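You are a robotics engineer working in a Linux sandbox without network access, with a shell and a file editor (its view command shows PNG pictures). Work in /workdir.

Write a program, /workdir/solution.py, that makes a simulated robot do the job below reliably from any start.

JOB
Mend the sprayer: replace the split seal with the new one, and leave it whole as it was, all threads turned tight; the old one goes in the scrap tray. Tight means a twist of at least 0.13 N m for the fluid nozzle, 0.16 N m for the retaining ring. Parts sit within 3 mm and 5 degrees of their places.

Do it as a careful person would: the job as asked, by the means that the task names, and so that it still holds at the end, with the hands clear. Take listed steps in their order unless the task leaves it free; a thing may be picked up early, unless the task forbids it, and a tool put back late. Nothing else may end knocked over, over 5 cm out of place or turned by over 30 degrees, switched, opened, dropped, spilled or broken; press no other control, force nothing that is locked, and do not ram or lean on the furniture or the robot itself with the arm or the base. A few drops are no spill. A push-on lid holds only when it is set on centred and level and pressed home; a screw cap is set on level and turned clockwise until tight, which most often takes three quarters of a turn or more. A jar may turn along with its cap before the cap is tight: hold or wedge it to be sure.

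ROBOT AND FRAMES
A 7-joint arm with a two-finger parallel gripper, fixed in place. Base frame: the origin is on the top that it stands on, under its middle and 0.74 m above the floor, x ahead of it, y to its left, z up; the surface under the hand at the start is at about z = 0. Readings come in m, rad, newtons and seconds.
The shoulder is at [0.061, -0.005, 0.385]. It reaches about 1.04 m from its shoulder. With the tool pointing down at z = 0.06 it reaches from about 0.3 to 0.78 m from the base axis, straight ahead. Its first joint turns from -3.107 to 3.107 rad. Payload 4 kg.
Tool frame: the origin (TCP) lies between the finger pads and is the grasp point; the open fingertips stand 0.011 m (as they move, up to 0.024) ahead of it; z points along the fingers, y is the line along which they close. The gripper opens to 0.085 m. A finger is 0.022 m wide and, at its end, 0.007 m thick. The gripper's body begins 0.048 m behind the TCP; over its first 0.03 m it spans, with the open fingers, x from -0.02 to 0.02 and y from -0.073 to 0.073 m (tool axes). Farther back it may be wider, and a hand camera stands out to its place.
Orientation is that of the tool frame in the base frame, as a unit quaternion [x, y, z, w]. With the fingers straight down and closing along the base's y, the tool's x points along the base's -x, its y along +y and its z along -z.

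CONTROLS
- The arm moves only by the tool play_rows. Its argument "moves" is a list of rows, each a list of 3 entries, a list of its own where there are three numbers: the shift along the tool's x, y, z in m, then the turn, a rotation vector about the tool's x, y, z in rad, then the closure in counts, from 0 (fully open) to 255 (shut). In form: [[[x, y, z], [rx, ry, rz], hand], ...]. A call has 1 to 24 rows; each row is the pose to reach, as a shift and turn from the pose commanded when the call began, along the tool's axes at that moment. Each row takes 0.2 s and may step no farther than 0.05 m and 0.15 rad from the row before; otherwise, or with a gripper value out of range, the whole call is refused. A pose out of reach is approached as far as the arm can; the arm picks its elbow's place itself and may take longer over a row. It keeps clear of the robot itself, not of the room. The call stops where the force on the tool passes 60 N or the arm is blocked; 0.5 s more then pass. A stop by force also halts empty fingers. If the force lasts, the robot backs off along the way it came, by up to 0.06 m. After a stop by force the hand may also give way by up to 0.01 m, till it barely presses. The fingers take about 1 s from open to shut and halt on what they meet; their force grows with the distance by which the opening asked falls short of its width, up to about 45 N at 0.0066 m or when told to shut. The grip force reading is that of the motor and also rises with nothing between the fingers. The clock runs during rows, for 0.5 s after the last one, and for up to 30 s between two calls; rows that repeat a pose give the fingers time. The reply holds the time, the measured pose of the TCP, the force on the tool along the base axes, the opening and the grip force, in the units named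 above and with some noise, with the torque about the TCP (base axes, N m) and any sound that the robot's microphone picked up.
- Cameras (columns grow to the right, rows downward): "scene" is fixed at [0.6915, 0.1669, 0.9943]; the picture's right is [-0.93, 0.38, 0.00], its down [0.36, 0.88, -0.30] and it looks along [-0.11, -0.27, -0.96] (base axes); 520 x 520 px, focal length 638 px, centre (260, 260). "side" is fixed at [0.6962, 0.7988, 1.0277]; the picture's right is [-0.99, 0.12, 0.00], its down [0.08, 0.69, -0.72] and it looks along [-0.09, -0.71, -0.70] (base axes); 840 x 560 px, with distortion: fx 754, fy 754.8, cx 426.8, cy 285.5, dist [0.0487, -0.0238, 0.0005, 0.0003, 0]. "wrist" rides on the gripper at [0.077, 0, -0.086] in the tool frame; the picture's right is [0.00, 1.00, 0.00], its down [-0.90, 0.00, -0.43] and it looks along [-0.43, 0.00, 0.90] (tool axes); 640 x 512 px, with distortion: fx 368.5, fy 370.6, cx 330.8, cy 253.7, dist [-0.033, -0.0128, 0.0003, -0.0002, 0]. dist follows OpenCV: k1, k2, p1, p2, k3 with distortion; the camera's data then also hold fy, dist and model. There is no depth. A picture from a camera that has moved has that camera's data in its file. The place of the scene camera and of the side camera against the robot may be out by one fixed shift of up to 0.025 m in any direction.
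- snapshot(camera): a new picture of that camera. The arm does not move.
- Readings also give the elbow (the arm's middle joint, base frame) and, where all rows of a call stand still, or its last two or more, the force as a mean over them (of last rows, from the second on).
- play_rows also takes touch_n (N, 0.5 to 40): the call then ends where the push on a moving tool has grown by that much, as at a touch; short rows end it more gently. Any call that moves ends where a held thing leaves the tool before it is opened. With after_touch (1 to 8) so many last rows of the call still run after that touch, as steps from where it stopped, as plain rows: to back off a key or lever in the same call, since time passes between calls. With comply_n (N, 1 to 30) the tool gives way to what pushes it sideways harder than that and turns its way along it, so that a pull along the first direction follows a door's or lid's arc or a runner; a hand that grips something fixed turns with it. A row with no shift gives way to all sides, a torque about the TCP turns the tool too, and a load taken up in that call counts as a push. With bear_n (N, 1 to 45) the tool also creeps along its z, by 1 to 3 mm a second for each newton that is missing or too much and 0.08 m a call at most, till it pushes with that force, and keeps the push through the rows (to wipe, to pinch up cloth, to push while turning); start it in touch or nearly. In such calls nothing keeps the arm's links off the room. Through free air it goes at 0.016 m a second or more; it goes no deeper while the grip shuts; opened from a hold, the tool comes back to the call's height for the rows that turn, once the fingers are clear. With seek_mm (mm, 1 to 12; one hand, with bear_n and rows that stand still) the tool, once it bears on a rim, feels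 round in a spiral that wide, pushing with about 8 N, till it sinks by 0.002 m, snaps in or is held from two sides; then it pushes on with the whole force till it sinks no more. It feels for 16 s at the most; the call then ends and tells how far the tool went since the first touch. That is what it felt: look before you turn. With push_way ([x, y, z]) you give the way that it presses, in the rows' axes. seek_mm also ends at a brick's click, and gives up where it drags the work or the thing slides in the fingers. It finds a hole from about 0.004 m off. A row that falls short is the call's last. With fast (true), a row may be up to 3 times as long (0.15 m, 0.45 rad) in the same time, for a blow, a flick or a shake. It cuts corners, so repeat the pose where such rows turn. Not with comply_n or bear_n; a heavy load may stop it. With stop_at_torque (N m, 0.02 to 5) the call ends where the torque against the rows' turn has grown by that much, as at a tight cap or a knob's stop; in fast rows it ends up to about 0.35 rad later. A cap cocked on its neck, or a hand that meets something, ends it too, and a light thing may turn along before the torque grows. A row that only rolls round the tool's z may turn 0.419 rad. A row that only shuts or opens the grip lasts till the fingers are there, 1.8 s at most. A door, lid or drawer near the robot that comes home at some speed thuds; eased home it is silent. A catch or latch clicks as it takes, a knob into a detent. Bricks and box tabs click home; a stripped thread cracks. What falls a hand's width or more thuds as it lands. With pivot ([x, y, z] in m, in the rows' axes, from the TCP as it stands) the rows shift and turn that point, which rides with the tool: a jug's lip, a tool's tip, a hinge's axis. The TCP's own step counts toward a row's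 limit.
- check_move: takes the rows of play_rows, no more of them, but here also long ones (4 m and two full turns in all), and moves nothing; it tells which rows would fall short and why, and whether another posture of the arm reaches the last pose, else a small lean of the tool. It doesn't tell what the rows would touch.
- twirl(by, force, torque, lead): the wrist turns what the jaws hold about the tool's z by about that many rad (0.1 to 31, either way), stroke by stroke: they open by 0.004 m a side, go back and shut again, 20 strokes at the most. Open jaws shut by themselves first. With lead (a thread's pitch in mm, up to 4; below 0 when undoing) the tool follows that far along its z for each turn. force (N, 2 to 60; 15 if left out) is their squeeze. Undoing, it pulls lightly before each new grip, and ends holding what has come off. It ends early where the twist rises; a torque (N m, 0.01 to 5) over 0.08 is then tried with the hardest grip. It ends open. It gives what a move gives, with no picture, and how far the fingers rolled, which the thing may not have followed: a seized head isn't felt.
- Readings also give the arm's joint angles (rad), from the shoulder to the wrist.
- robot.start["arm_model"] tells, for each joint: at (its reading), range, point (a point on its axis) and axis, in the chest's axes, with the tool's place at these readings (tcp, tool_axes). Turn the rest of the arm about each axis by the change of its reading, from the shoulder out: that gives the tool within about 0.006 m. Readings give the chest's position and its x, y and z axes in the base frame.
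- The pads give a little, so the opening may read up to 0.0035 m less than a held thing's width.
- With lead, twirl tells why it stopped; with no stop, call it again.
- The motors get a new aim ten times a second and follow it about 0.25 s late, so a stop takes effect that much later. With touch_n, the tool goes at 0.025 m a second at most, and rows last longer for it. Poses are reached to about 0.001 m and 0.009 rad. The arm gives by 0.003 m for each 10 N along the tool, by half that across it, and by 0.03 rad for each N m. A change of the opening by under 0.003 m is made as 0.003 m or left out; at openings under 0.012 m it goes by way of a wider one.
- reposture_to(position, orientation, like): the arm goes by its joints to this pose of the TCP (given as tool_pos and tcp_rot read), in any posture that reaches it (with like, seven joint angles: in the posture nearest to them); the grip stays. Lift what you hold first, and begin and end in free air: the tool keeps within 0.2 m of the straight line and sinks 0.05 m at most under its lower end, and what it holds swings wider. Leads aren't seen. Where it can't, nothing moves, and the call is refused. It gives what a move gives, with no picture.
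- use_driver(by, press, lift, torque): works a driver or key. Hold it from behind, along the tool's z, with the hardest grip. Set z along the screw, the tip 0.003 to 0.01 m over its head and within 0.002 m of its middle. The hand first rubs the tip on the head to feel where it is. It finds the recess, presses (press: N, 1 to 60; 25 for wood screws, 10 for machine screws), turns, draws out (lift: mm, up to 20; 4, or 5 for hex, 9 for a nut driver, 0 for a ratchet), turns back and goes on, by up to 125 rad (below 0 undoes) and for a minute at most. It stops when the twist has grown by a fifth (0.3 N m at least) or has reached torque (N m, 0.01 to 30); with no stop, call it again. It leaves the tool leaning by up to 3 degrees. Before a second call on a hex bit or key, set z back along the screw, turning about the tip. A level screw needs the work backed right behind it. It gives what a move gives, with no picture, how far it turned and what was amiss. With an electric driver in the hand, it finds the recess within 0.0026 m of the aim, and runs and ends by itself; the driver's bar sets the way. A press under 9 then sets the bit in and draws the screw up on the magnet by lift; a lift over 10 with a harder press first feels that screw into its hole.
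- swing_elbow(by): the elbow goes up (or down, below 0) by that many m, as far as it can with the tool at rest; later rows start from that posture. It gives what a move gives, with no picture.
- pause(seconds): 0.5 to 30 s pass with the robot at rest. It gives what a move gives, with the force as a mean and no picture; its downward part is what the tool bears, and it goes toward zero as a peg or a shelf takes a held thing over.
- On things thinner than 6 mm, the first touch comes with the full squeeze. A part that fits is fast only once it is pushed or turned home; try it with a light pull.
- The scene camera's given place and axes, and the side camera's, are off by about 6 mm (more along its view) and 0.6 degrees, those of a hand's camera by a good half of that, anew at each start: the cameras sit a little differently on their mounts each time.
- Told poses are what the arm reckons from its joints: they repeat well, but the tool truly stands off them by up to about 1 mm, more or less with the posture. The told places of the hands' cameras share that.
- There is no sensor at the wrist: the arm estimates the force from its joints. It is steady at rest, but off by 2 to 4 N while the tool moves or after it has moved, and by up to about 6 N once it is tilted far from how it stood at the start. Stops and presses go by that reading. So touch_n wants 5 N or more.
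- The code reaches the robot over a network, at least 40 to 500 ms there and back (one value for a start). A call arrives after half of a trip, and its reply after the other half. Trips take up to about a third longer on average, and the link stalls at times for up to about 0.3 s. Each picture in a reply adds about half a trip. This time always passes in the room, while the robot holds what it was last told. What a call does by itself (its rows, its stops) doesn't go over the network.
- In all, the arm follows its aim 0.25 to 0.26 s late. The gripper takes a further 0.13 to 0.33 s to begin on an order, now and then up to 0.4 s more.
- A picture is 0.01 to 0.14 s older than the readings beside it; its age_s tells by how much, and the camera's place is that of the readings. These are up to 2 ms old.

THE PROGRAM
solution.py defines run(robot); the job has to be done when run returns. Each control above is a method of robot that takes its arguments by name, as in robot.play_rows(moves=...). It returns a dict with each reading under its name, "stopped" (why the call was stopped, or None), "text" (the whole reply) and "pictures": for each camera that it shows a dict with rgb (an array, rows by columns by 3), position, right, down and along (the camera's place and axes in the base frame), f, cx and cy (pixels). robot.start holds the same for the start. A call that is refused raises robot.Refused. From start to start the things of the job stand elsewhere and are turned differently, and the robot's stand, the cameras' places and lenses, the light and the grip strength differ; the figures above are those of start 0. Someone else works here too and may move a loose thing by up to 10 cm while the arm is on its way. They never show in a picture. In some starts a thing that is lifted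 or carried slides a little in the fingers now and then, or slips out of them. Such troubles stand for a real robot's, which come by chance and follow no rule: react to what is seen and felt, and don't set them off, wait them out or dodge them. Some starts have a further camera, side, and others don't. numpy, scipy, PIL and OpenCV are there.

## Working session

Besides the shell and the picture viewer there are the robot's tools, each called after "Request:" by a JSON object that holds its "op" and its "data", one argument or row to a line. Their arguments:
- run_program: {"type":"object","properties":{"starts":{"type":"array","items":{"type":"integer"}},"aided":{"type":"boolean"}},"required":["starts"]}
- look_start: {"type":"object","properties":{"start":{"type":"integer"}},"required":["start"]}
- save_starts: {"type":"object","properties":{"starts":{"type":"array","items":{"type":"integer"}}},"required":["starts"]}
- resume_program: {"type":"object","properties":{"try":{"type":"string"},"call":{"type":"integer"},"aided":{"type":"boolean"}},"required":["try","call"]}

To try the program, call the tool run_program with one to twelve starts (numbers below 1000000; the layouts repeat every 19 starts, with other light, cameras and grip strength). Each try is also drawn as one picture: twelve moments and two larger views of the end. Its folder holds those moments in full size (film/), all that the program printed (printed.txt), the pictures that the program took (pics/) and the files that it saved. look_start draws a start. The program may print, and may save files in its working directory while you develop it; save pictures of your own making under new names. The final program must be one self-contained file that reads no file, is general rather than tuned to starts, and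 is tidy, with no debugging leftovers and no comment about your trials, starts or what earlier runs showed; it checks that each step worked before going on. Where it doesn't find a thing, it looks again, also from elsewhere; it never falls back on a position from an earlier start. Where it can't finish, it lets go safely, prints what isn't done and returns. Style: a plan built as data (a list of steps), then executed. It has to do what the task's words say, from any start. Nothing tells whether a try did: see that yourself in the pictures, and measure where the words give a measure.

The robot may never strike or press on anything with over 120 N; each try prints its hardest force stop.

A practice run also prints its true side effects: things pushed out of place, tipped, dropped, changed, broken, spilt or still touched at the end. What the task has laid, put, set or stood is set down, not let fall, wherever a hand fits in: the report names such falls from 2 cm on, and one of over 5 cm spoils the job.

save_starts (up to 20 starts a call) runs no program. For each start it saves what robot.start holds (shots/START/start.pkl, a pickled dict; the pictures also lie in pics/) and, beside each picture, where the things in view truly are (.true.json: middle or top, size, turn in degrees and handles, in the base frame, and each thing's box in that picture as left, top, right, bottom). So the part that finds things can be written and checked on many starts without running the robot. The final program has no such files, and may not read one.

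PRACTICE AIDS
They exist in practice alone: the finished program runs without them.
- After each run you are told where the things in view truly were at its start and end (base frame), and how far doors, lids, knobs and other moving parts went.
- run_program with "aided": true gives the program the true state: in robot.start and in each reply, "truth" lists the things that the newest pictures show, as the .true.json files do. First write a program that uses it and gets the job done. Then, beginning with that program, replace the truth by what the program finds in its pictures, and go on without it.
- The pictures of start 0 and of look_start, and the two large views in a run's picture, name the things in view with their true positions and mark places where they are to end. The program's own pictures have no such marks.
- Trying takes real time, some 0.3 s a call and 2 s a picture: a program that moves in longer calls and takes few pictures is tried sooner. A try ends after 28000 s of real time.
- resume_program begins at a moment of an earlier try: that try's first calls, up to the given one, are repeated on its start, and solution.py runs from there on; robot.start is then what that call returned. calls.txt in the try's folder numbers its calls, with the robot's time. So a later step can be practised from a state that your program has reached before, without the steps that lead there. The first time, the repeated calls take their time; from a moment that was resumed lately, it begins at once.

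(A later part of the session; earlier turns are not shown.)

```bash
cd /workdir && for s in 5 12 18; do echo == $s; grep -B3 -A8 -m1 'left the tool' runs/016_start$s/log.txt | cut -c1-170; done; echo; grep -B5 -A2 -m1 'passed its limit' runs/016_start18/log.txt | cut -c1-200;  grep 'MOVED gun leaf' runs/016_start18/log.txt; echo; grep -B6 -m1 'in the way' runs/016_start2/log.txt | cut -c1-200; grep -B8 -m1 'has slid' runs/016_start2/log.txt | cut -c1-200
```

```text
== 5
 233.3 #125 free_spot  fluid nozzle 0.0000 -> [[ 0.64   -0.22   -0.0003], P([ 0.64   -0.22    0.0257] h-0.363 l0.00)] ([0.5, -0.225, 0.126], -180.0, 0)
 236.1 #126   . swing 0 {'by': 0.3} [0.5005, -0.2262, 0.1948] F [-1.1, 2.5, -1.5] Tz -0.08 w 0.0189 j [0.028, 2.529] 
 240.7 #127   . play_ 20  [0.6398, -0.2198, 0.1942] F [-2.6, 2.3, 0.0] Tz 0.0 w 0.0189 j [0.625, 0.323] 
 242.5 #128   . play_ 6  [0.6394, -0.22, 0.0702] F [-1.3, 1.5, -0.8] Tz -0.05 w 0.0 j [0.571, 0.38] stopped in row 6: the held thing left the tool; the commanded pose is 
 242.5 #128 PRINT Setback (take off the fluid nozzle): stopped in row 6: the held thing left the tool; the commanded pose is now the measured one
 242.5 #128 STEP clear the hand
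 243.9 #129   . play_ 1  [0.6393, -0.2199, 0.0703] F [-1.2, 1.5, -0.9] Tz -0.06 w 0.02 j [0.571, 0.38] 
 245.7 #130   . play_ 6  [0.64, -0.22, 0.1955] F [-0.1, 2.1, -0.8] Tz -0.1 w 0.02 j [0.609, 0.316] 
 245.7 #130 STEP take off the fluid nozzle
 246.9 #131   . play_ 1  [0.6395, -0.2195, 0.1947] F [0.0, 2.4, -0.6] Tz -0.13 w 0.0389 j [0.609, 0.318] 
 248.4 #132   . swing 0 {'by': 0.3} [0.6396, -0.2196, 0.195] F [-0.5, 0.4, -1.1] Tz 0.03 w 0.0389 j [0.34, 0.183] 
 250.0 #133   . play_ 5  [0.5004, -0.2257, 0.1949] F [0.4, 1.0, -0.4] Tz 0.0 w 0.0389 j [0.353, 0.26] 
== 12
 586.5 #329   . play_ 1  [0.2787, 0.2605, 0.0283] F [0.7, -1.2, -0.4] Tz 0.05 w 0.0279 j [0.023, 0.312] 
 586.5 #329 grip  air cap P([0.2792 0.2603 0.0277] h0.871 l0.00) -> True ([0.279, 0.261, 0.016], 76.0, 0)
 586.5 #330 fit_in_hand   0.0030 -> [[ 0.0001 -0.      0.0281], 0.6436] ([0.279, 0.261, 0.016], 76.0, 0)
 588.6 #331   . play_ 8  [0.2793, 0.2601, 0.1508] F [0.3, -1.4, 0.2] Tz -0.13 w 0.0 j [0.225, 0.279] stopped in row 6: the held thing left the tool; the commanded pose is
 588.6 #331 PRINT Setback (put on the air cap): stopped in row 6: the held thing left the tool; the commanded pose is now the measured one
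 588.6 #331 STEP clear the hand
 589.8 #332   . play_ 1  [0.2795, 0.2605, 0.151] F [0.3, -1.4, 0.4] Tz -0.1 w 0.0199 j [0.225, 0.278] 
 591.1 #333   . play_ 3  [0.2794, 0.2608, 0.1951] F [0.0, -1.3, -0.4] Tz -0.03 w 0.0199 j [0.281, 0.22] 
 591.1 #333 STEP put on the air cap
 592.9 #334   . play_ 1  [0.2796, 0.2609, 0.1953] F [0.0, -1.2, -0.5] Tz -0.03 w 0.0481 j [0.281, 0.22] 
 594.7 #335   . play_ 5  [0.274, 0.4004, 0.1956] F [1.1, -1.7, -0.2] Tz -0.12 w 0.0481 j [0.229, 0.168] 
 596.0 #336   . play_ 3  [0.2754, 0.4002, 0.165] F [0.9, -1.3, 0.6] Tz -0.1 w 0.0481 j [0.208, 0.182] 
== 18
 192.4 #90   . play_ 3  [0.5469, 0.0533, 0.1948] F [-0.1, 0.6, 0.3] Tz -0.08 w 0.0275 j [0.431, 0.302] 
 192.4 #90 free_spot  air cap 0.0000 -> [[ 0.68    0.1    -0.0001], P([0.68   0.1    0.0274] h0.160 l0.00)] ([0.547, 0.053, 0.183], 135.0, 0)
 194.4 #91   . play_ 5  [0.68, 0.0999, 0.195] F [0.0, -0.6, 0.2] Tz 0.06 w 0.0275 j [0.426, 0.216] 
 196.4 #92   . play_ 6  [0.6803, 0.1, 0.0728] F [0.0, -0.1, 0.6] Tz 0.0 w 0.0 j [0.368, 0.241] stopped in row 6: the held thing left the tool; the commanded pose is now t
 196.4 #92 SLID air cap [ 50.4 -20.7  47. ] 120 [0.727 0.128 0.014]
 196.4 #92 PRINT Setback (take off the air cap): stopped in row 6: the held thing left the tool; the commanded pose is now the measured one
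 196.4 #92 STEP clear the hand
 198.2 #93   . play_ 1  [0.68, 0.1, 0.0725] F [0.0, -0.1, 0.5] Tz 0.0 w 0.02 j [0.368, 0.241] 
 200.2 #94   . play_ 6  [0.6803, 0.1, 0.1954] F [0.2, 0.0, 0.9] Tz 0.0 w 0.02 j [0.393, 0.199] 
 200.2 #94 STEP take off the air cap
 202.0 #95   . play_ 1  [0.6803, 0.1001, 0.1952] F [0.3, -0.1, 0.8] Tz -0.01 w 0.0481 j [0.393, 0.199] 
 203.9 #96   . play_ 5  [0.5465, 0.0541, 0.1944] F [-0.3, 0.2, 0.6] Tz -0.12 w 0.0481 j [0.417, 0.304] 

 446.0 #212   . play_ 23  [0.4089, -0.3588, 0.3402] F [0.1, -0.6, -0.1] Tz 0.06 w 0.0476 j [0.592, -0.442] 
 449.3 #213   . play_ 12  [0.4083, -0.3589, 0.3396] F [-0.4, -0.3, 0.5] Tz -0.05 w 0.0476 j [0.949, -1.67] 
 450.6 #214   . play_ 2  [0.4083, -0.3589, 0.3398] F [-0.4, -0.3, 0.5] Tz -0.04 w 0.0476 j [0.949, -1.669] 
 450.6 #215 loose_sightings   air cap -> [] ([0.728, 0.127, 0.014], 95.0, 124)
 453.6 #216   . swing 0 {'by': 0.3} [0.4086, -0.3585, 0.3404] F [-0.2, -0.1, -0.1] Tz -0.1 w 0.0476 j [0.435, -1.913] 
 455.6 #217   . play_ 12  [0.3082, -0.4228, 0.3389] F [2.8, -1.4, 4.5] Tz -0.18 w 0.0476 j [0.384, -1.267] stopped in row 6: the force on the tool passed its limit at 67 N (the readings are from after
 455.6 #217 PRINT Setback (take off the air cap): stopped in row 6: the force on the tool passed its limit at 67 N (the readings are from after the stop); the commanded pose is now the measured one
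 455.6 #217 STEP clear the hand
 462.5 #220 MOVED gun leaflet [ 0.388 -0.206  0.133] [ 0.441 -0.143  0.133] 0

 157.7 #89   . play_ 3  [0.5829, 0.2655, 0.1949] F [-0.1, 1.4, -0.7] Tz -0.17 w 0.0272 j [0.284, 0.171] 
 157.7 #89 free_spot  air cap 0.0000 -> [[ 0.4     0.28   -0.0005], P([0.4   0.28  0.027] h0.689 l0.00)] ([0.582, 0.265, 0.175], -137.0, 0)
 159.5 #90   . play_ 6  [0.3994, 0.2796, 0.1955] F [1.8, 2.0, -0.7] Tz -0.15 w 0.0268 j [0.237, 0.183] 
 159.5 #90 SLID air cap [0.5 0.2 4.6] 0 [0.399 0.279 0.171]
 161.2 #91   . play_ 6  [0.4001, 0.2802, 0.072] F [-0.6, 1.0, 1.0] Tz 0.01 w 0.0268 j [0.143, 0.236] 
 164.3 #92   . play_ 18 {'touch_n': 6} [0.4, 0.28, 0.0399] F [-2.1, -0.1, 3.1] Tz -0.01 w 0.0268 j [0.119, 0.243] stopped in row 13: the force on the tool changed by as much as was asked; the commande
 164.3 #92 PRINT Setback (take off the air cap): something is in the way of the air cap
 708.9 #426   . play_ 1  [0.4801, 0.3612, 0.033] F [0.1, -0.2, 3.1] Tz 0.02 w 0.0445 j [0.126, 0.141] 
 708.9 #426 grip  retaining ring P([0.4805 0.3613 0.0325] h0.710 l0.00) -> True ([0.481, 0.361, 0.017], 162.0, 0)
 708.9 #427 fit_in_hand   0.0030 -> [[-0.0002  0.      0.0335], 0.6701] ([0.481, 0.361, 0.017], 162.0, 0)
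 711.1 #428   . play_ 8  [0.4799, 0.3614, 0.1948] F [-0.2, 0.0, -0.1] Tz -0.29 w 0.0439 j [0.182, 0.119] 
 712.7 #429   . play_ 5  [0.583, 0.2658, 0.195] F [0.4, 1.9, -0.1] Tz -0.19 w 0.0439 j [0.229, 0.131] 
 713.6 #430   . play_ 2  [0.5834, 0.266, 0.1909] F [-0.1, -0.4, 0.3] Tz -0.12 w 0.0439 j [0.227, 0.133] 
 713.6 #431 fit_in_hand   0.0002 -> [[0.0005 0.     0.0335], 0.2558] ([0.584, 0.266, 0.161], 151.0, 2)
 713.6 #431 fit_in_hand   0.0050 -> [[ 0.0022 -0.      0.0335], 0.2852] ([0.584, 0.266, 0.161], 151.0, 2)
 713.6 #431 PRINT Setback (screw on the retaining ring): the retaining ring has slid in the fingers
```

View /workdir/runs/016_start18/film.png

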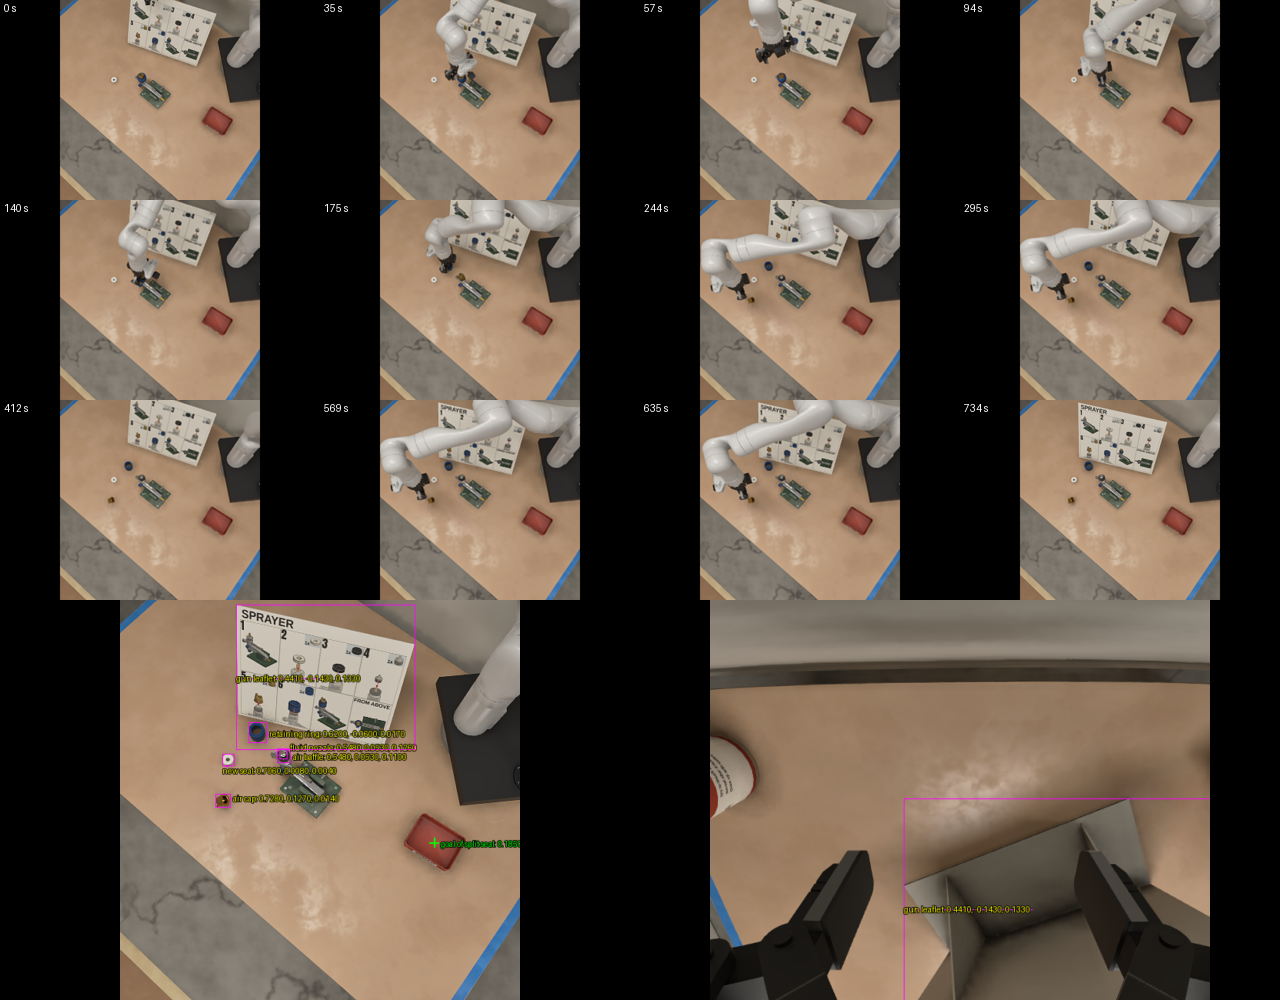

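```bash
cd /workdir && ls && cat build.sh && wc -l src/* && cat src/00_head.py src/10_view.py
```

```text
M0.pkl
M1.pkl
M2.pkl
M3.pkl
MF.pkl
__pycache__
base.py
build.sh
cal1.py
cal2.py
cal3.py
cal4.py
col1.py
data.py
dev.py
ex1.py
ex2.py
ex3.py
ex4.py
ex5.py
ex6.py
ex7.py
ex8.py
exa.py
geo.py
horn.py
lg.py
mont.py
off.py
old_view.py
par1.py
pics
runs
shots
show.py
solution.py
src
start0
t1.py
t2.py
t3.py
t4.py
t5.py
t6.py
t7.py
t8.py
top.py
v
vis0.py
#!/bin/bash
# usage: build.sh [dev files...]
cd /workdir; cat src/*.py "$@" > solution.py; python -c "import ast;ast.parse(open('solution.py').read())"; wc -l solution.py
  230 src/00_head.py
  157 src/10_view.py
  162 src/20_find.py
  157 src/30_arm.py
  112 src/40_bench.py
  142 src/50_look.py
  224 src/60_work.py
   48 src/70_plan.py
 1232 total
"""Mend the spray gun: strip its head, scrap the split seal and rebuild it on the new one.

Things are found by fitting their outlines to the edges in the wrist camera's pictures.
Lengths are in m and angles in rad, but for the tables that are given with mm().
"""

import itertools
from dataclasses import dataclass, replace
from functools import cached_property
from typing import NamedTuple

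import cv2
import numpy as np
from scipy.ndimage import distance_transform_edt, gaussian_filter1d
from scipy.spatial.transform import Rotation as Rot


class Setback(Exception):
    """A step did not work out; it may be tried again."""


# ---------------------------------------------------------------- geometry

UP = np.array([0.0, 0.0, 1.0])
LEVEL = np.eye(3)[:2]
UPRIGHT = Rot.identity()


def mm(*values):
    return np.array(values, float) / 1000


def wrap(angle, period=2 * np.pi):
    return (angle + period / 2) % period - period / 2


def way(angle):
    """The level unit vector at this angle, or one for each of several."""
    return np.stack([np.cos(angle), np.sin(angle), 0 * angle], -1)


def spin(angle):
    return Rot.from_rotvec(angle * UP)


def apart(a, b):
    """The level distance between places."""
    return np.linalg.norm((a - b)[..., :2], axis=-1)


def lattice(*axes):
    return np.stack(np.meshgrid(*axes, indexing="ij"), -1).reshape(-1, len(axes))


def circle(radius, z, middle=0.0):
    """Points and tangents of a level circle."""
    ways = way(np.linspace(0, 2 * np.pi, max(16, int(radius * 5000)), endpoint=False))
    return middle + ways * radius + z * UP, np.cross(UP, ways)


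def line(start, end, gap=0.0015):
    """Points and tangents of a straight line."""
    length = np.linalg.norm(end - start)
    count = max(2, int(length / gap))
    shares = (np.arange(count)[:, None] + 0.5) / count
    return start + shares * (end - start), np.tile((end - start) / length, (count, 1))


def join(outlines):
    return tuple(np.concatenate(each) for each in zip(*outlines))


# ---------------------------------------------------------------- the things

# A colour is three ranges, each against the bench top: lightness, blue over red, and green.
BENCH_TOP = ((-0.6, 0.4), (-0.15, 0.19), (-0.07, 0.07))
TRAY_RED = ((-1.3, 0.3), (-1.0, 0.0), (-0.6, -0.12))
STAND_GREEN = ((-1.0, -0.05), (0.05, 0.65), (0.045, 0.25))


@dataclass(frozen=True, eq=False)
class Part:
    """A round part of the gun's head; its place is the middle of its underside."""

    name: str
    section: np.ndarray  # (radius, height) of the corners of its cut, the outer wall first
    rims: np.ndarray     # (radius, height) of its edges, the plainest from above first
    face: np.ndarray     # (radius, height) of a circle on which its colour shows
    colour: tuple
    plain: float         # the contrast from which its outline counts as seen
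    width: float         # between the pads
    hold: float          # height of the TCP over its underside
    seat: float          # height of its underside on the gun
    entry: float         # height of what it has to pass over to get there
    pitch: float = 0.0

    @cached_property
    def solid(self):
        """Its cut as a picture with four cells to the mm."""
        cut = np.zeros((160, 120), np.uint8)
        cv2.fillPoly(cut, [np.int32(self.section * 4000 + [0, 8])], 1)
        return cv2.erode(cut, np.ones((3, 3), np.uint8))

    def hides(self, points, eye):
        """Which of these points, in its own frame, it hides from the eye."""
        rays = (eye - points) / np.linalg.norm(eye - points, axis=1, keepdims=True)
        along = np.arange(0.0015, 0.06, 0.0007)[:, None]
        x, y, z = (points[:, None] + rays[:, None] * along).T * 4000
        cells = np.clip(z + 8, 0, 159).astype(int), np.clip(np.hypot(x, y), 0, 119).astype(int)
        return self.solid[cells].any(0)

    def outline(self, eye, turn=UPRIGHT):
        """Its edges as they show to an eye at this offset from its place."""
        eye = turn.inv().apply(eye)
        edges = [circle(*rim) for rim in self.rims]
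        (radius, low), (_, high) = self.section[:2]
        if np.hypot(*eye[:2]) > 3 * radius:
            for side in (1, -1):
                angle = np.arctan2(eye[1], eye[0]) + side * np.arccos(radius / np.hypot(*eye[:2]))
                edges.append(line(radius * way(angle) + low * UP, radius * way(angle) + high * UP))
        points, tangents = join(edges)
        shown = ~self.hides(points, eye)
        return turn.apply(points[shown]), turn.apply(tangents[shown])


RING = Part(
    "retaining ring",
    section=mm((21.3, 0), (21.3, 32.4), (14.4, 32.4), (14.4, 30), (18.5, 30), (18.5, 0)),
    rims=mm((21.1, 32.4), (14.35, 32.4), (21.3, -0.5)), face=mm(18, 32.4),
    colour=((-1.3, 0.6), (0.5, 1.8), (-0.1, 0.25)), plain=0.58,
    width=0.0445, hold=0.033, seat=0.0895, entry=0.146, pitch=0.0015)
CAP = Part(
    "air cap",
    section=mm((14, 3), (14, 19), (12, 22), (0, 22), (0, 20), (10, 12), (10, 0), (16.5, 0),
               (16.5, 3)),
    rims=mm((13.85, 18.7), (2.8, 22), (11.9, 22), (16.5, 1.3)), face=mm(5, 22),
    colour=((-1.3, 0.7), (-0.95, 0.1), (0.09, 0.4)), plain=0.52,
    width=0.0275, hold=0.0275, seat=0.1147, entry=0.137)
NOZZLE = Part(
    "fluid nozzle",
    section=mm((9.5, 0), (9.5, 10), (5, 17), (1.6, 21.7), (0, 21.7), (0, 0)),
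    rims=mm((9.6, 10.7), (1.55, 21.7), (9.4, 0)), face=mm(7, 14),
    colour=((-0.6, 0.5), (0.08, 0.5), (-0.08, 0.08)), plain=0.46,
    width=0.0188, hold=0.026, seat=0.115, entry=0.124, pitch=0.00125)
BAFFLE = Part(
    "air baffle",
    section=mm((16, 0), (16, 8.7), (5.3, 8.7), (5.3, 0)),
    rims=mm((15.85, 8.6), (5.3, 8.2), (15.7, 0.4)), face=mm(8.5, 8.7),
    colour=((-1.8, -0.3), (0.12, 0.6), (-0.09, 0.09)), plain=0.58,
    width=0.0316, hold=0.026, seat=0.1062, entry=0.124)
NEW_SEAL = Part(
    "new seal",
    section=mm((15.4, 0), (15.4, 8), (5.2, 8), (5.2, 0)),
    rims=mm((15.4, 7.8), (5.1, 7.4), (15.3, 0.2)), face=mm(10, 8),
    colour=((-0.15, 0.8), (0.17, 0.55), (-0.09, 0.09)), plain=0.55,
    width=0.0307, hold=0.0255, seat=0.098, entry=0.124)
OLD_SEAL = replace(NEW_SEAL, name="split seal",
                   colour=((-1.1, 0.0), (-0.5, 0.1), (-0.06, 0.12)))

THREAD = 6 * np.pi  # both threads take three turns
TRAY_FLOOR, TRAY_RIM, TRAY_SIZE = 0.004, 0.026, (0.10, 0.13)

# The gun's frame lies on the bench under its head, with x toward its handle.
GUN_BOXES = mm(((-23, 23), (-23, 23), (0, 146)), ((-56, 0), (-11, 11), (50, 80)),
               ((-12, 12), (-38, 0), (0, 70)), ((0, 160), (-35, 35), (0, 80)),
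               ((20, 150), (-56, 56), (0, 10)), ((85, 105), (0, 62), (0, 50)))
STAND_TOP = lattice(mm(45, 55, 65, 110, 120), mm(-48, -40, 40, 48), mm(6))
STAND_EDGES = join(
    [circle(0.0039, 0.0094, mm(x, y, 0)) for x in (33, 136.9) for y in (-42.9, 42.9)]
    + [line(mm(20, y, 5.2), mm(150, y, 5.2), 0.006) for y in (-54.9, 54.9)]
    + [line(mm(x, 20 * side, 5.2), mm(x, 50 * side, 5.2), 0.005)
       for x in (19.7, 150) for side in (1, -1)])
HEAD_EDGES = join([circle(*rim) for rim in mm((21.3, 122.8), (2.85, 136.7), (1.67, 136.7))])


def horn_edges():
    """Points and tangents on the cap's two horns, and the normals of the faces meeting there."""
    foot, top = lattice(mm(22), mm(-3.7, 3.7), mm(5.5, 12.1)), \
        lattice(mm(30.8), mm(-3.8, 3.8), mm(9.1, 11.8))
    edges = []
    for side in (1, -1):
        corners = np.r_[foot, top][:, ::-1] * [side, side, 1]
        for first, bit in itertools.product(range(8), (1, 2, 4)):
            if not first & bit:
                points, tangents = line(corners[first], corners[first + bit], 0.001)
                normals = []
                for other in {1, 2, 4} - {bit}:
                    a, b, c, d = corners[np.arange(8) & other == first & other]
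                    normal = np.cross(d - a, c - b)
                    normals.append(normal * np.sign(normal @ (a - corners.mean(0))))
                edges.append((points, tangents, np.tile(normals, (len(points), 1, 1))))
    return join(edges)


HORN_EDGES, HORN_WIDTH = horn_edges(), 0.0075


# ---------------------------------------------------------------- the hand

WIDE_OPEN = 0.085
HAND_BOXES = mm(((-40, 40), (-40, 40), (-200, -78)), ((40, 100), (-20, 20), (-120, -75)),
                ((40, 90), (-50, 50), (-170, -125)), ((-62, -30), (-25, 25), (-120, -75)),
                ((-48, 48), (-55, 55), (-350, -200)))


def tip_reach(opening):
    """How far the fingertips stand ahead of the TCP."""
    return np.sqrt(0.0565 ** 2 - (opening / 2 - 0.0055) ** 2) - 0.0317


def finger_boxes(opening):
    """Boxes in the tool frame that hold the fingers and the gripper's body."""
    half, tip = 500 * opening, 1000 * tip_reach(opening)
    right = mm(((-11.8, 11.8), (half - 0.6, half + 9), (-20, tip + 0.8)),
               ((-11.8, 11.8), (half, half + 18), (-30, tip - 12)),
               ((-18, 18), (half, half + 32), (-45, tip - 36)),
               ((-20, 20), (0, 73), (-78, -47)))
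    return np.r_[right, right * [[1], [-1], [1]]]


def pad_edges():
    """The edges of the wide open pads that face the wrist camera, in the tool frame."""
    ends = mm(((10.4, 44.4, -23.7), (10.4, 44.4, 6.5)), ((10.4, 49.6, -23.7), (10.4, 49.6, 6.5)),
              ((10.4, 45.4, -25.7), (10.4, 48.6, -25.7)), ((10.4, 45.4, 8.5), (10.4, 48.6, 8.5)),
              ((-11.45, 42.9, -21.7), (-11.45, 42.9, 6.8)), ((-6.5, 42.9, 11.8), (5.4, 42.9, 11.8)))
    return join(line(a, b, min(0.002, np.linalg.norm(b - a) / 8))
                for a, b in np.r_[ends, ends * [1, -1, 1]])


PAD_EDGES = pad_edges()


# ---------------------------------------------------------------- pictures

def sample(image, px):
    """Bilinear look-up of an image at pixel positions of any shape (..., 2)."""
    flat = np.asarray(px, np.float32).reshape(-1, 2)
    rows = len(flat) // 1024 + 1
    grid = np.zeros((rows * 1024, 2), np.float32)
    grid[:len(flat)] = flat
    got = cv2.remap(image, grid.reshape(rows, 1024, 2), None, cv2.INTER_LINEAR)
    return got.reshape(rows * 1024, -1)[:len(flat)].reshape(px.shape[:-1] + image.shape[2:])


def slopes(image):
    """The gradients along the columns and the rows."""
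    return [cv2.Sobel(image, cv2.CV_32F, *order, scale=0.125) for order in ((1, 0), (0, 1))]


def told_pose(picture):
    axes = np.stack([picture[key] for key in ("right", "down", "along")], 1)
    return np.array(picture["position"], float), Rot.from_matrix(axes)


class Rig(NamedTuple):
    """How the wrist camera's told pose relates to the tool, and how far it is out."""

    place: np.ndarray                # as told, in the tool frame
    turn: Rot
    drift: np.ndarray = np.zeros(3)  # what all its told places are out by, in the base frame
    mount: np.ndarray = np.zeros(6)  # shift and turn to the true camera, in its own axes


class View:
    """A picture with its camera. With a rig, it also knows where the hand was."""

    def __init__(self, picture, rig=None, opening=None, bench_tint=None):
        self.rgb = np.ascontiguousarray(picture["rgb"])
        self.focal = np.array([picture["f"], picture.get("fy", picture["f"])], float)
        self.centre = np.array([picture["cx"], picture["cy"]], float)
        self.dist = np.array(picture.get("dist", np.zeros(5)), float)
        self.told_place, self.told_turn = told_pose(picture)
        if rig:
            self.told_place -= rig.drift
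            self.hand_turn = self.told_turn * rig.turn.inv()
            self.hand_place = self.told_place - self.hand_turn.apply(rig.place)
        self.set_mount(rig.mount if rig else np.zeros(6))
        self.clear = np.zeros(self.rgb.shape[:2], np.float32)
        self.clear[3:-3, 3:-3] = 1
        for box in finger_boxes(opening) if opening is not None else ():
            px = self.pixel(self.hand_place + self.hand_turn.apply(lattice(*box)))
            cv2.fillConvexPoly(self.clear, cv2.convexHull(np.int32(np.round(px))), 0)
        self.log = np.log(cv2.GaussianBlur(self.rgb.astype(np.float32), (0, 0), 0.8) + 16)
        self.slopes = slopes(self.log)
        self.tint = self.log @ np.float32([[1 / 3, -1, -0.5], [1 / 3, 0, 1], [1 / 3, 1, -0.5]])
        self.usual_tint = np.median(self.tint[self.clear > 0][::5], 0)
        self.tint -= self.usual_tint if bench_tint is None else bench_tint

    def set_mount(self, mount):
        told_axes = self.told_turn.as_matrix()
        self.place = self.told_place + told_axes @ mount[:3]
        self.axes = told_axes @ cv2.Rodrigues(np.array(mount[3:], float))[0]

    def pixel(self, points):
        local = (points - self.place) @ self.axes
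        xy = np.clip(local[..., :2] / np.maximum(local[..., 2:], 1e-3), -1.3, 1.3)
        k1, k2, p1, p2, k3 = self.dist
        x, y = xy[..., 0], xy[..., 1]
        r2 = x * x + y * y
        bend = 1 + r2 * (k1 + r2 * (k2 + r2 * k3))
        bent = np.stack([x * bend + 2 * p1 * x * y + p2 * (r2 + 2 * x * x),
                         y * bend + 2 * p2 * x * y + p1 * (r2 + 2 * y * y)], -1)
        return bent * self.focal + self.centre

    def level_grid(self, z):
        """A square of points at height z round the middle of the view, and their spacing."""
        height, along = self.place[2] - z, self.axes[:, 2]
        gap = min(0.6, 1.2 * height) / 320
        steps = np.arange(-320, 321) * gap
        middle = self.place - along * height / min(along[2], -0.5)
        return np.stack(np.meshgrid(middle[0] + steps, middle[1] + steps, z), -1)[:, :, 0], gap

    def sees(self, points):
        return sample(self.clear, self.pixel(points)) > 0.99

    def shows(self, points, colour):
        """Which of these points are in sight and have this colour."""
        px = self.pixel(points)
        low, high = np.transpose(colour)
        tint = sample(self.tint, px)
        return ((tint > low) & (tint < high)).all(-1) & (sample(self.clear, px) > 0.99)

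    def share(self, points, colour):
        """The share of those points in sight that have this colour or lie in glare."""
        points = points[self.sees(points)]
        glare = sample(self.rgb, self.pixel(points)).max(-1) > 248
        return (self.shows(points, colour) | glare).sum() / max(len(points), 1)

    def trace(self, points, tangents):
        """The pixels and unit normals of an outline."""
        px = self.pixel(points)
        ahead = self.pixel(points + 1e-4 * tangents) - px
        ahead /= np.linalg.norm(ahead, axis=-1, keepdims=True) + 1e-12
        return px, np.stack([ahead[..., 1], -ahead[..., 0]], -1)

    def contrast(self, px, normal):
        """How strong an edge with this normal is at these pixels, from 0 to 1."""
        gx, gy = (sample(slope, px) for slope in self.slopes)
        nx, ny = normal[..., :1], normal[..., 1:]
        across = np.linalg.norm(gx * nx + gy * ny, axis=-1)
        along = np.linalg.norm(gx * ny - gy * nx, axis=-1)
        strength = np.maximum(across - 0.5 * along, 0)
        return strength / (strength + 0.06) * (sample(self.clear, px) > 0.99)

    def best_shift(self, points, tangents, shifts):
        """Which of these shifts lays an outline best on the picture's edges."""
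        scores = self.contrast(*self.trace(points + shifts[:, None], tangents)).mean(1)
        return shifts[scores.argmax()]

    def edges_near(self, px, normal, reach):
        """The strongest edge within reach pixels along each normal, with its weight."""
        steps = np.arange(-reach, reach + 0.01, 0.25)
        got = self.contrast(px[:, None] + steps[:, None] * normal[:, None], normal[:, None])
        best = np.argmax(got * (1 - 0.15 * (steps / reach) ** 2), 1)
        inner = np.clip(best, 1, len(steps) - 2)
        a, b, c = (got[np.arange(len(px)), inner + k] for k in (-1, 0, 1))
        shift = steps[inner] + 0.25 * np.clip(0.5 * (c - a) / (2 * b - a - c + 1e-6), -2, 2)
        return px + shift[:, None] * normal, b * ((best == inner) & (a > 0) & (c > 0))


def fit_edges(trace, views, start, spread, reaches=(2, 1.5, 1.5)):
    """Move parameters till the traced outlines lie on edges in all views.

    trace(parameters) gives pixels and normals for each view; spread is how far each
    parameter may plausibly lie from its start. Returns the parameters and, for each view,
    the mean contrast along the outline where it is in sight.
    """
    start, spread = np.array(start, float), np.array(spread, float)
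    step, units = np.zeros(len(start)), np.eye(len(start))

    def pixels(at):
        return np.concatenate([px for px, _ in trace(start + at * spread)])

    for reach in reaches:
        lines = trace(start + step * spread)
        px, normal = join(lines)
        goal, weight = join(view.edges_near(*each, reach) for view, each in zip(views, lines))
        miss = ((px - goal) * normal).sum(1)
        slope = np.stack([((pixels(step + 0.01 * e) - px) * normal).sum(1) / 0.01 for e in units])
        change = np.zeros(len(step))
        for _ in range(6):
            weighted = slope * weight ** 2 / (1 + ((miss + change @ slope) / 0.5) ** 2)
            change = -np.linalg.solve(weighted @ slope.T + units, weighted @ miss + step)
        step += change
    best = start + step * spread
    return best, [view.contrast(px, normal).sum() / max(sample(view.clear, px).sum(), len(px) / 2)
                  for view, (px, normal) in zip(views, trace(best))]
```

```bash
cd /workdir && cat src/20_find.py src/30_arm.py
```

```text
# ---------------------------------------------------------------- finding things in a view

class Sighting(NamedTuple):
    place: np.ndarray
    turn: Rot = UPRIGHT
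    score: float = 1.0


def fit_part(view, part, place, reach, ways=LEVEL, turn=UPRIGHT):
    """Where a part shows best, within reach of a place along the given ways."""
    points, tangents = part.outline(view.place - place, turn)
    count = int(reach * view.focal[0] / np.linalg.norm(view.place - place) / 1.3) + 1
    shifts = lattice(*[np.linspace(-reach, reach, 2 * count + 1)] * len(ways)) @ ways
    start = place + view.best_shift(points[::2] + place, tangents[::2], shifts)
    shift, (score,) = fit_edges(lambda s: [view.trace(points + start + s @ ways, tangents)],
                                [view], np.zeros(len(ways)), np.full(len(ways), 0.002))
    return Sighting(start + shift @ ways, turn, score)


def is_seen(view, part, fit):
    """Whether a fit has the part's outline and its colour."""
    face = circle(*part.face, fit.place)[0]
    return fit.score > part.plain and view.share(face, part.colour) > 0.4


def peaks(image, radius, count):
    """The indices of an image's highest local maxima, the highest first."""
    size = 2 * int(radius) + 1
    tops = np.argwhere((image == cv2.dilate(image, np.ones((size, size)))) & (image > 0))
    return [tuple(top) for top in tops[np.argsort(-image[tuple(tops.T)])[:count]]]


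def upright_sightings(view, part, z, ground=None):
    """Where the part is seen standing at height z on ground of this colour, the best first."""
    radius, height = part.rims[0]
    grid, gap = view.level_grid(z + height)
    gx, gy = slopes(sample(view.log, view.pixel(grid)))
    energy = (gx * gx + gy * gy).sum(-1)
    weight = view.sees(grid) / (energy + 0.04 * np.sqrt(energy) + 1e-9)
    steps = np.arange(-int(radius / gap) - 4, int(radius / gap) + 5)
    x, y = np.meshgrid(steps, steps)
    band = np.exp(-0.5 * (np.hypot(x, y) - radius / gap) ** 2)
    band /= band.sum() * (x * x + y * y + 1e-9)
    roundness = (cv2.filter2D((gx * gx - gy * gy).sum(-1) * weight, -1, band * (x * x - y * y))
                 + cv2.filter2D((gx * gy).sum(-1) * weight, -1, band * 4 * x * y))
    coloured = cv2.blur(np.float32(view.shows(grid, part.colour)), (len(steps),) * 2) > 0.05
    tops = [grid[top] for top in peaks(roundness * coloured, radius / gap, 25)]
    if ground:
        tops = [top for top in tops
                if view.share(circle(part.section[:, 0].max() + 0.008, 0, top)[0], ground) > 0.55]
    fits = [fit_part(view, part, top - height * UP, 0.007) for top in tops[:6]]
    return sorted((fit for fit in fits if is_seen(view, part, fit)), key=lambda fit: -fit.score)


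def gun_sightings(view):
    """Where a blue ring is seen at the head's height with a green stand beside it."""
    found = []
    yaws = np.radians(np.arange(0, 360, 2))
    for ring in upright_sightings(view, RING, RING.seat):
        foot = ring.place - RING.seat * UP
        green = [view.shows(foot + spin(yaw).apply(STAND_TOP), STAND_GREEN).mean() for yaw in yaws]
        green = gaussian_filter1d(green, 3, mode="wrap")
        if green.max() > 0.35:
            found.append(Sighting(foot, spin(yaws[green.argmax()]), ring.score * green.max()))
    return sorted(found, key=lambda gun: -gun.score)


def tray_sightings(view, z):
    """The red patches that might be the tray; the score is how much of one is in sight."""
    grid, gap = view.level_grid(z + TRAY_RIM / 2)
    red = cv2.morphologyEx(np.uint8(view.shows(grid, TRAY_RED)), cv2.MORPH_OPEN, np.ones((5, 5)))
    found = []
    for contour in cv2.findContours(red, cv2.RETR_EXTERNAL, cv2.CHAIN_APPROX_SIMPLE)[0]:
        (column, row), size, _ = cv2.minAreaRect(contour)
        shares = np.sort(size) * gap / TRAY_SIZE
        if cv2.contourArea(contour) * gap ** 2 > 0.002 and shares.max() < 1.4:
            middle = grid[0, 0] + [column * gap, row * gap, TRAY_FLOOR - TRAY_RIM / 2]
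            found.append(Sighting(middle, score=shares.min()))
    return sorted(found, key=lambda tray: -tray.score)


def horn_yaw(views, place):
    """The direction of the horns of the cap at this place, but for half a turn."""
    points, tangents, normals = HORN_EDGES
    yaws = np.radians(np.arange(0, 180, 0.5))
    scores = np.zeros(len(yaws))
    for view, (k, yaw) in itertools.product(views, enumerate(yaws)):
        turn = spin(yaw)
        rays = turn.inv().apply(view.place - place) - points
        shown = ((normals * rays[:, None]).sum(-1) > 0).any(1)
        edges = view.trace(place + turn.apply(points[shown]), turn.apply(tangents[shown]))
        scores[k] += view.contrast(*edges).mean()
    return yaws[gaussian_filter1d(scores, 4, mode="wrap").argmax()]


# ---------------------------------------------------------------- calibrating the wrist camera

MOUNT_SPREAD = [0.003] * 3 + [0.005] * 3


def trace_pads(view):
    points, tangents = PAD_EDGES
    turn = view.hand_turn
    return view.trace(view.hand_place + turn.apply(points), turn.apply(tangents))


def rig_from_pads(picture, reading):
    """A first calibration from one picture of the open fingers."""
    place, turn = told_pose(picture)
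    back = Rot.from_quat(reading["tcp_rot"]).inv()
    rig = Rig(back.apply(place - reading["tool_pos"]), back * turn)
    view = View(picture, rig)
    points, tangents = (view.hand_turn.apply(each) for each in PAD_EDGES)
    across, along = np.arange(-9, 9.1, 0.75), np.arange(-16, 16.1, 2)
    shifts = turn.apply(lattice(across, across, along) / 1000)
    shift = view.best_shift(view.hand_place + points[::2], tangents[::2], shifts)

    def trace(mount):
        view.set_mount(mount)
        return [trace_pads(view)]

    start = np.r_[-turn.inv().apply(shift), 0, 0, 0]
    mount, (score,) = fit_edges(trace, [view], start, [0.003] * 3 + [0.001] * 3, (4, 3, 2, 1.5))
    if score < 0.6:
        raise Setback("the fingers don't show in the wrist picture")
    return rig._replace(mount=mount)


def calibrate(rig, shots, gun):
    """Fit the camera's mount and the gun together to (picture, reading) pairs from all round."""
    turns = Rot.from_quat([reading["tcp_rot"] for _, reading in shots])
    offsets = [told_pose(picture)[0] - reading["tool_pos"] for picture, reading in shots]
    terms = np.concatenate([np.c_[axes, LEVEL.T] for axes in turns.as_matrix()])
    fit = np.linalg.lstsq(terms, np.concatenate(offsets), rcond=None)[0]
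    told_turns = Rot.from_quat([told_pose(picture)[1].as_quat() for picture, _ in shots])
    rig = Rig(fit[:3], (turns.inv() * told_turns).mean(), fit[3:] @ LEVEL, rig.mount)
    views = [View(picture, rig, WIDE_OPEN) for picture, _ in shots]
    unmasked = [View(picture, rig) for picture, _ in shots]

    steps = np.arange(-0.006, 0.0061, 0.0005)
    place = np.median([view.best_shift(*HEAD_EDGES, gun.place + lattice(steps, steps) @ LEVEL)
                       for view in views], 0)

    def trace(values):
        for view in views + unmasked:
            view.set_mount(values[:6])
        points, tangents = (spin(values[9]).apply(each) for each in join([HEAD_EDGES, STAND_EDGES]))
        return ([view.trace(values[6:9] + points, tangents) for view in views]
                + [trace_pads(view) for view in unmasked])

    def score(values):
        return sum(view.contrast(*edges).mean() for view, edges in zip(views, trace(values)))

    yaws = gun.turn.as_rotvec()[2] + np.arange(-0.3, 0.3, 0.008)
    start = max((np.r_[rig.mount, place, yaw] for yaw in yaws), key=score)
    values, scores = fit_edges(trace, views + unmasked, start, MOUNT_SPREAD + [0.002] * 3 + [0.02],
                               (4, 4, 3, 2, 1.5, 1.5))
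    if min(scores) < 0.5:
        raise Setback("the gun's outline doesn't fit all pictures")
    return rig._replace(mount=values[:6]), Sighting(values[6:9], spin(values[9]), min(scores))


# ---------------------------------------------------------------- moving the arm

SHOULDER = np.array([0.06, 0.0, 0.385])
WRIST_TO_TCP, WRIST_REACH = 0.31, (0.258, 0.70)
LOW, HIGH = 0.195, 0.34  # heights of travel: over the gun, and over everything
ROWS, STILL = 22, [[0, 0, 0], [0, 0, 0]]


def bearing(place):
    """The direction from the arm's first axis to a place."""
    return np.arctan2(place[1] - SHOULDER[1], place[0] - SHOULDER[0])


class Pose(NamedTuple):
    """The TCP's place, the direction of the tool's x, and how far the fingers lean that way."""

    place: np.ndarray
    heading: float
    lean: float = 0.0

    @property
    def turn(self):
        return Rot.from_euler("ZXY", [self.heading, np.pi, self.lean])

    def at(self, z):
        return self._replace(place=np.r_[self.place[:2], z])

    def raised(self, by):
        return self.at(self.place[2] + by)

    def within_reach(self):
        """The same pose, shifted toward or away from the arm as far as it needs that."""
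        wrist = self.place - self.turn.apply(WRIST_TO_TCP * UP) - SHOULDER
        limits = np.sqrt(np.maximum(np.square(WRIST_REACH) - wrist[2] ** 2, 0.23 ** 2))
        out = np.hypot(*wrist[:2])
        return self._replace(place=self.place + (np.clip(out, *limits) / out - 1) * wrist[:2] @ LEVEL)


def facing(place, z, roll=0.0):
    """The upright pose at height z over a place, rolled by this much from its bearing."""
    return Pose(place, bearing(place) + roll).at(z)


def arc(start, goal, step):
    """Poses in short steps from one pose to another, round the arm's first axis."""
    first, last = (np.array([apart(pose.place, SHOULDER), bearing(pose.place), pose.place[2],
                             pose.heading, pose.lean]) for pose in (start, goal))
    change = np.abs(last - first)
    length = np.linalg.norm(change[:3] * [1, max(first[0], last[0]), 1])
    count = int(max(length / step, np.hypot(*change[3:]) / 0.13)) + 1
    return [Pose(SHOULDER + out * way(angle), heading, lean).at(z)
            for out, angle, z, heading, lean in np.linspace(first, last, count + 1)[1:]]


class Arm:
    """The robot's controls, with moves in the base frame."""

    def __init__(self, robot):
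        self.robot, self.reading, self.closure = robot, robot.start, 0
        self.aim = self.measured  # the commanded place and turn, as far as they are known

    @property
    def measured(self):
        return np.array(self.reading["tool_pos"]), Rot.from_quat(self.reading["tcp_rot"])

    @property
    def opening(self):
        return self.reading["width"]

    @property
    def pose(self):
        place, turn = self.measured
        _, y, z = turn.as_matrix().T
        roughly = bearing(place) + self.reading["joint angles"][6]
        heading = roughly + wrap(np.arctan2(y[0], -y[1]) - roughly)
        return Pose(place, heading, np.arctan2(z @ way(heading), -z[2]))

    def call(self, control, may_stop=False, **arguments):
        """Use a control; returns why it stopped early, where that is allowed."""
        try:
            self.reading = getattr(self.robot, control)(**arguments)
        except self.robot.Refused as refusal:
            raise Setback(f"the robot refused: {refusal}") from refusal
        self.aim, stopped = self.measured, self.reading["stopped"]
        if stopped and (not may_stop or "left the tool" in stopped):
            raise Setback(stopped)
        return stopped

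    def play(self, rows, may_stop=False, **guards):
        """Play (shift, turn) rows. The arm scatters round its aim, so that is kept track of."""
        place, turn = self.aim
        moves = [[np.asarray(shift).tolist(), np.asarray(rotation).tolist(), self.closure]
                 for shift, rotation in rows]
        stopped = self.call("play_rows", may_stop or bool(guards), moves=moves, **guards)
        place, turn = place + turn.apply(moves[-1][0]), turn * Rot.from_rotvec(moves[-1][1])
        miss, tilt = self.aim[0] - place, (turn.inv() * self.aim[1]).as_rotvec()
        if not stopped and np.linalg.norm(miss) < 0.0025 and np.linalg.norm(tilt) < 0.03:
            self.aim = place + 0.3 * miss, turn * Rot.from_rotvec(0.3 * tilt)
        return stopped

    def move(self, goal, step=0.04, within=0.003, **guards):
        """Move to a pose; returns whether a guard ended the move."""
        for _ in range(6):
            poses, back = arc(self.pose, goal, step), self.aim[1].inv()
            rows = [(back.apply(pose.place - self.aim[0]), (back * pose.turn).as_rotvec())
                    for pose in poses[:ROWS]]
            if self.play(rows + rows[-1:], **guards):
                return True
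            miss = np.linalg.norm(self.pose.place - goal.place)
            if len(poses) <= ROWS and (guards or miss < within):
                return False
        if miss > 0.003:
            raise Setback("the arm can't get to a pose")
        return False

    def rise(self, z):
        """Go straight up to this height, and as it needs, nearer the middle of the reach."""
        for pose in (self.pose.at(min(z, LOW)), self.pose.at(z).within_reach()):
            if pose.place[2] > self.pose.place[2] + 0.004:
                self.move(pose, 0.025)

    def lower(self, goal, step=0.002):
        """Go down to a pose till something is touched; returns how far above it that was."""
        self.move(goal, step, touch_n=6)
        return self.pose.place[2] - goal.place[2]

    def roll(self, angle, pitch=0.0, **guards):
        """Roll clockwise about the fingers' axis, following a thread of this pitch."""
        angles = np.linspace(0, angle, int(abs(angle) / 0.39) + 2)[1:]
        return self.play([(a * pitch / (2 * np.pi) * UP, a * UP) for a in angles], **guards)

    def open(self, width=WIDE_OPEN):
        self.closure = int(np.clip(255 * (1 - width / WIDE_OPEN), 0, 255))
        self.play([STILL], may_stop=True)

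    def squeeze(self):
        self.open(0.0)

    def holds(self, width):
        return self.closure == 255 and abs(self.opening - width) < 0.0025

    def straighten(self):
        """Bring the elbow up over the line from the shoulder to the tool."""
        pose = facing(self.pose.place, max(self.pose.place[2], 0.39)).within_reach()
        self.rise(pose.place[2])
        self.call("reposture_to", position=pose.place.tolist(),
                  orientation=pose.turn.as_quat().tolist(),
                  like=[float(pose.heading), 0.6, 0, 1.3, 0, 1.24, 0])

    def raise_elbow(self):
        if abs(self.reading["joint angles"][2]) > 0.6:
            self.call("swing_elbow", True, by=0.3)

    def picture(self, camera="wrist"):
        return self.robot.snapshot(camera=camera)["pictures"][camera]
```

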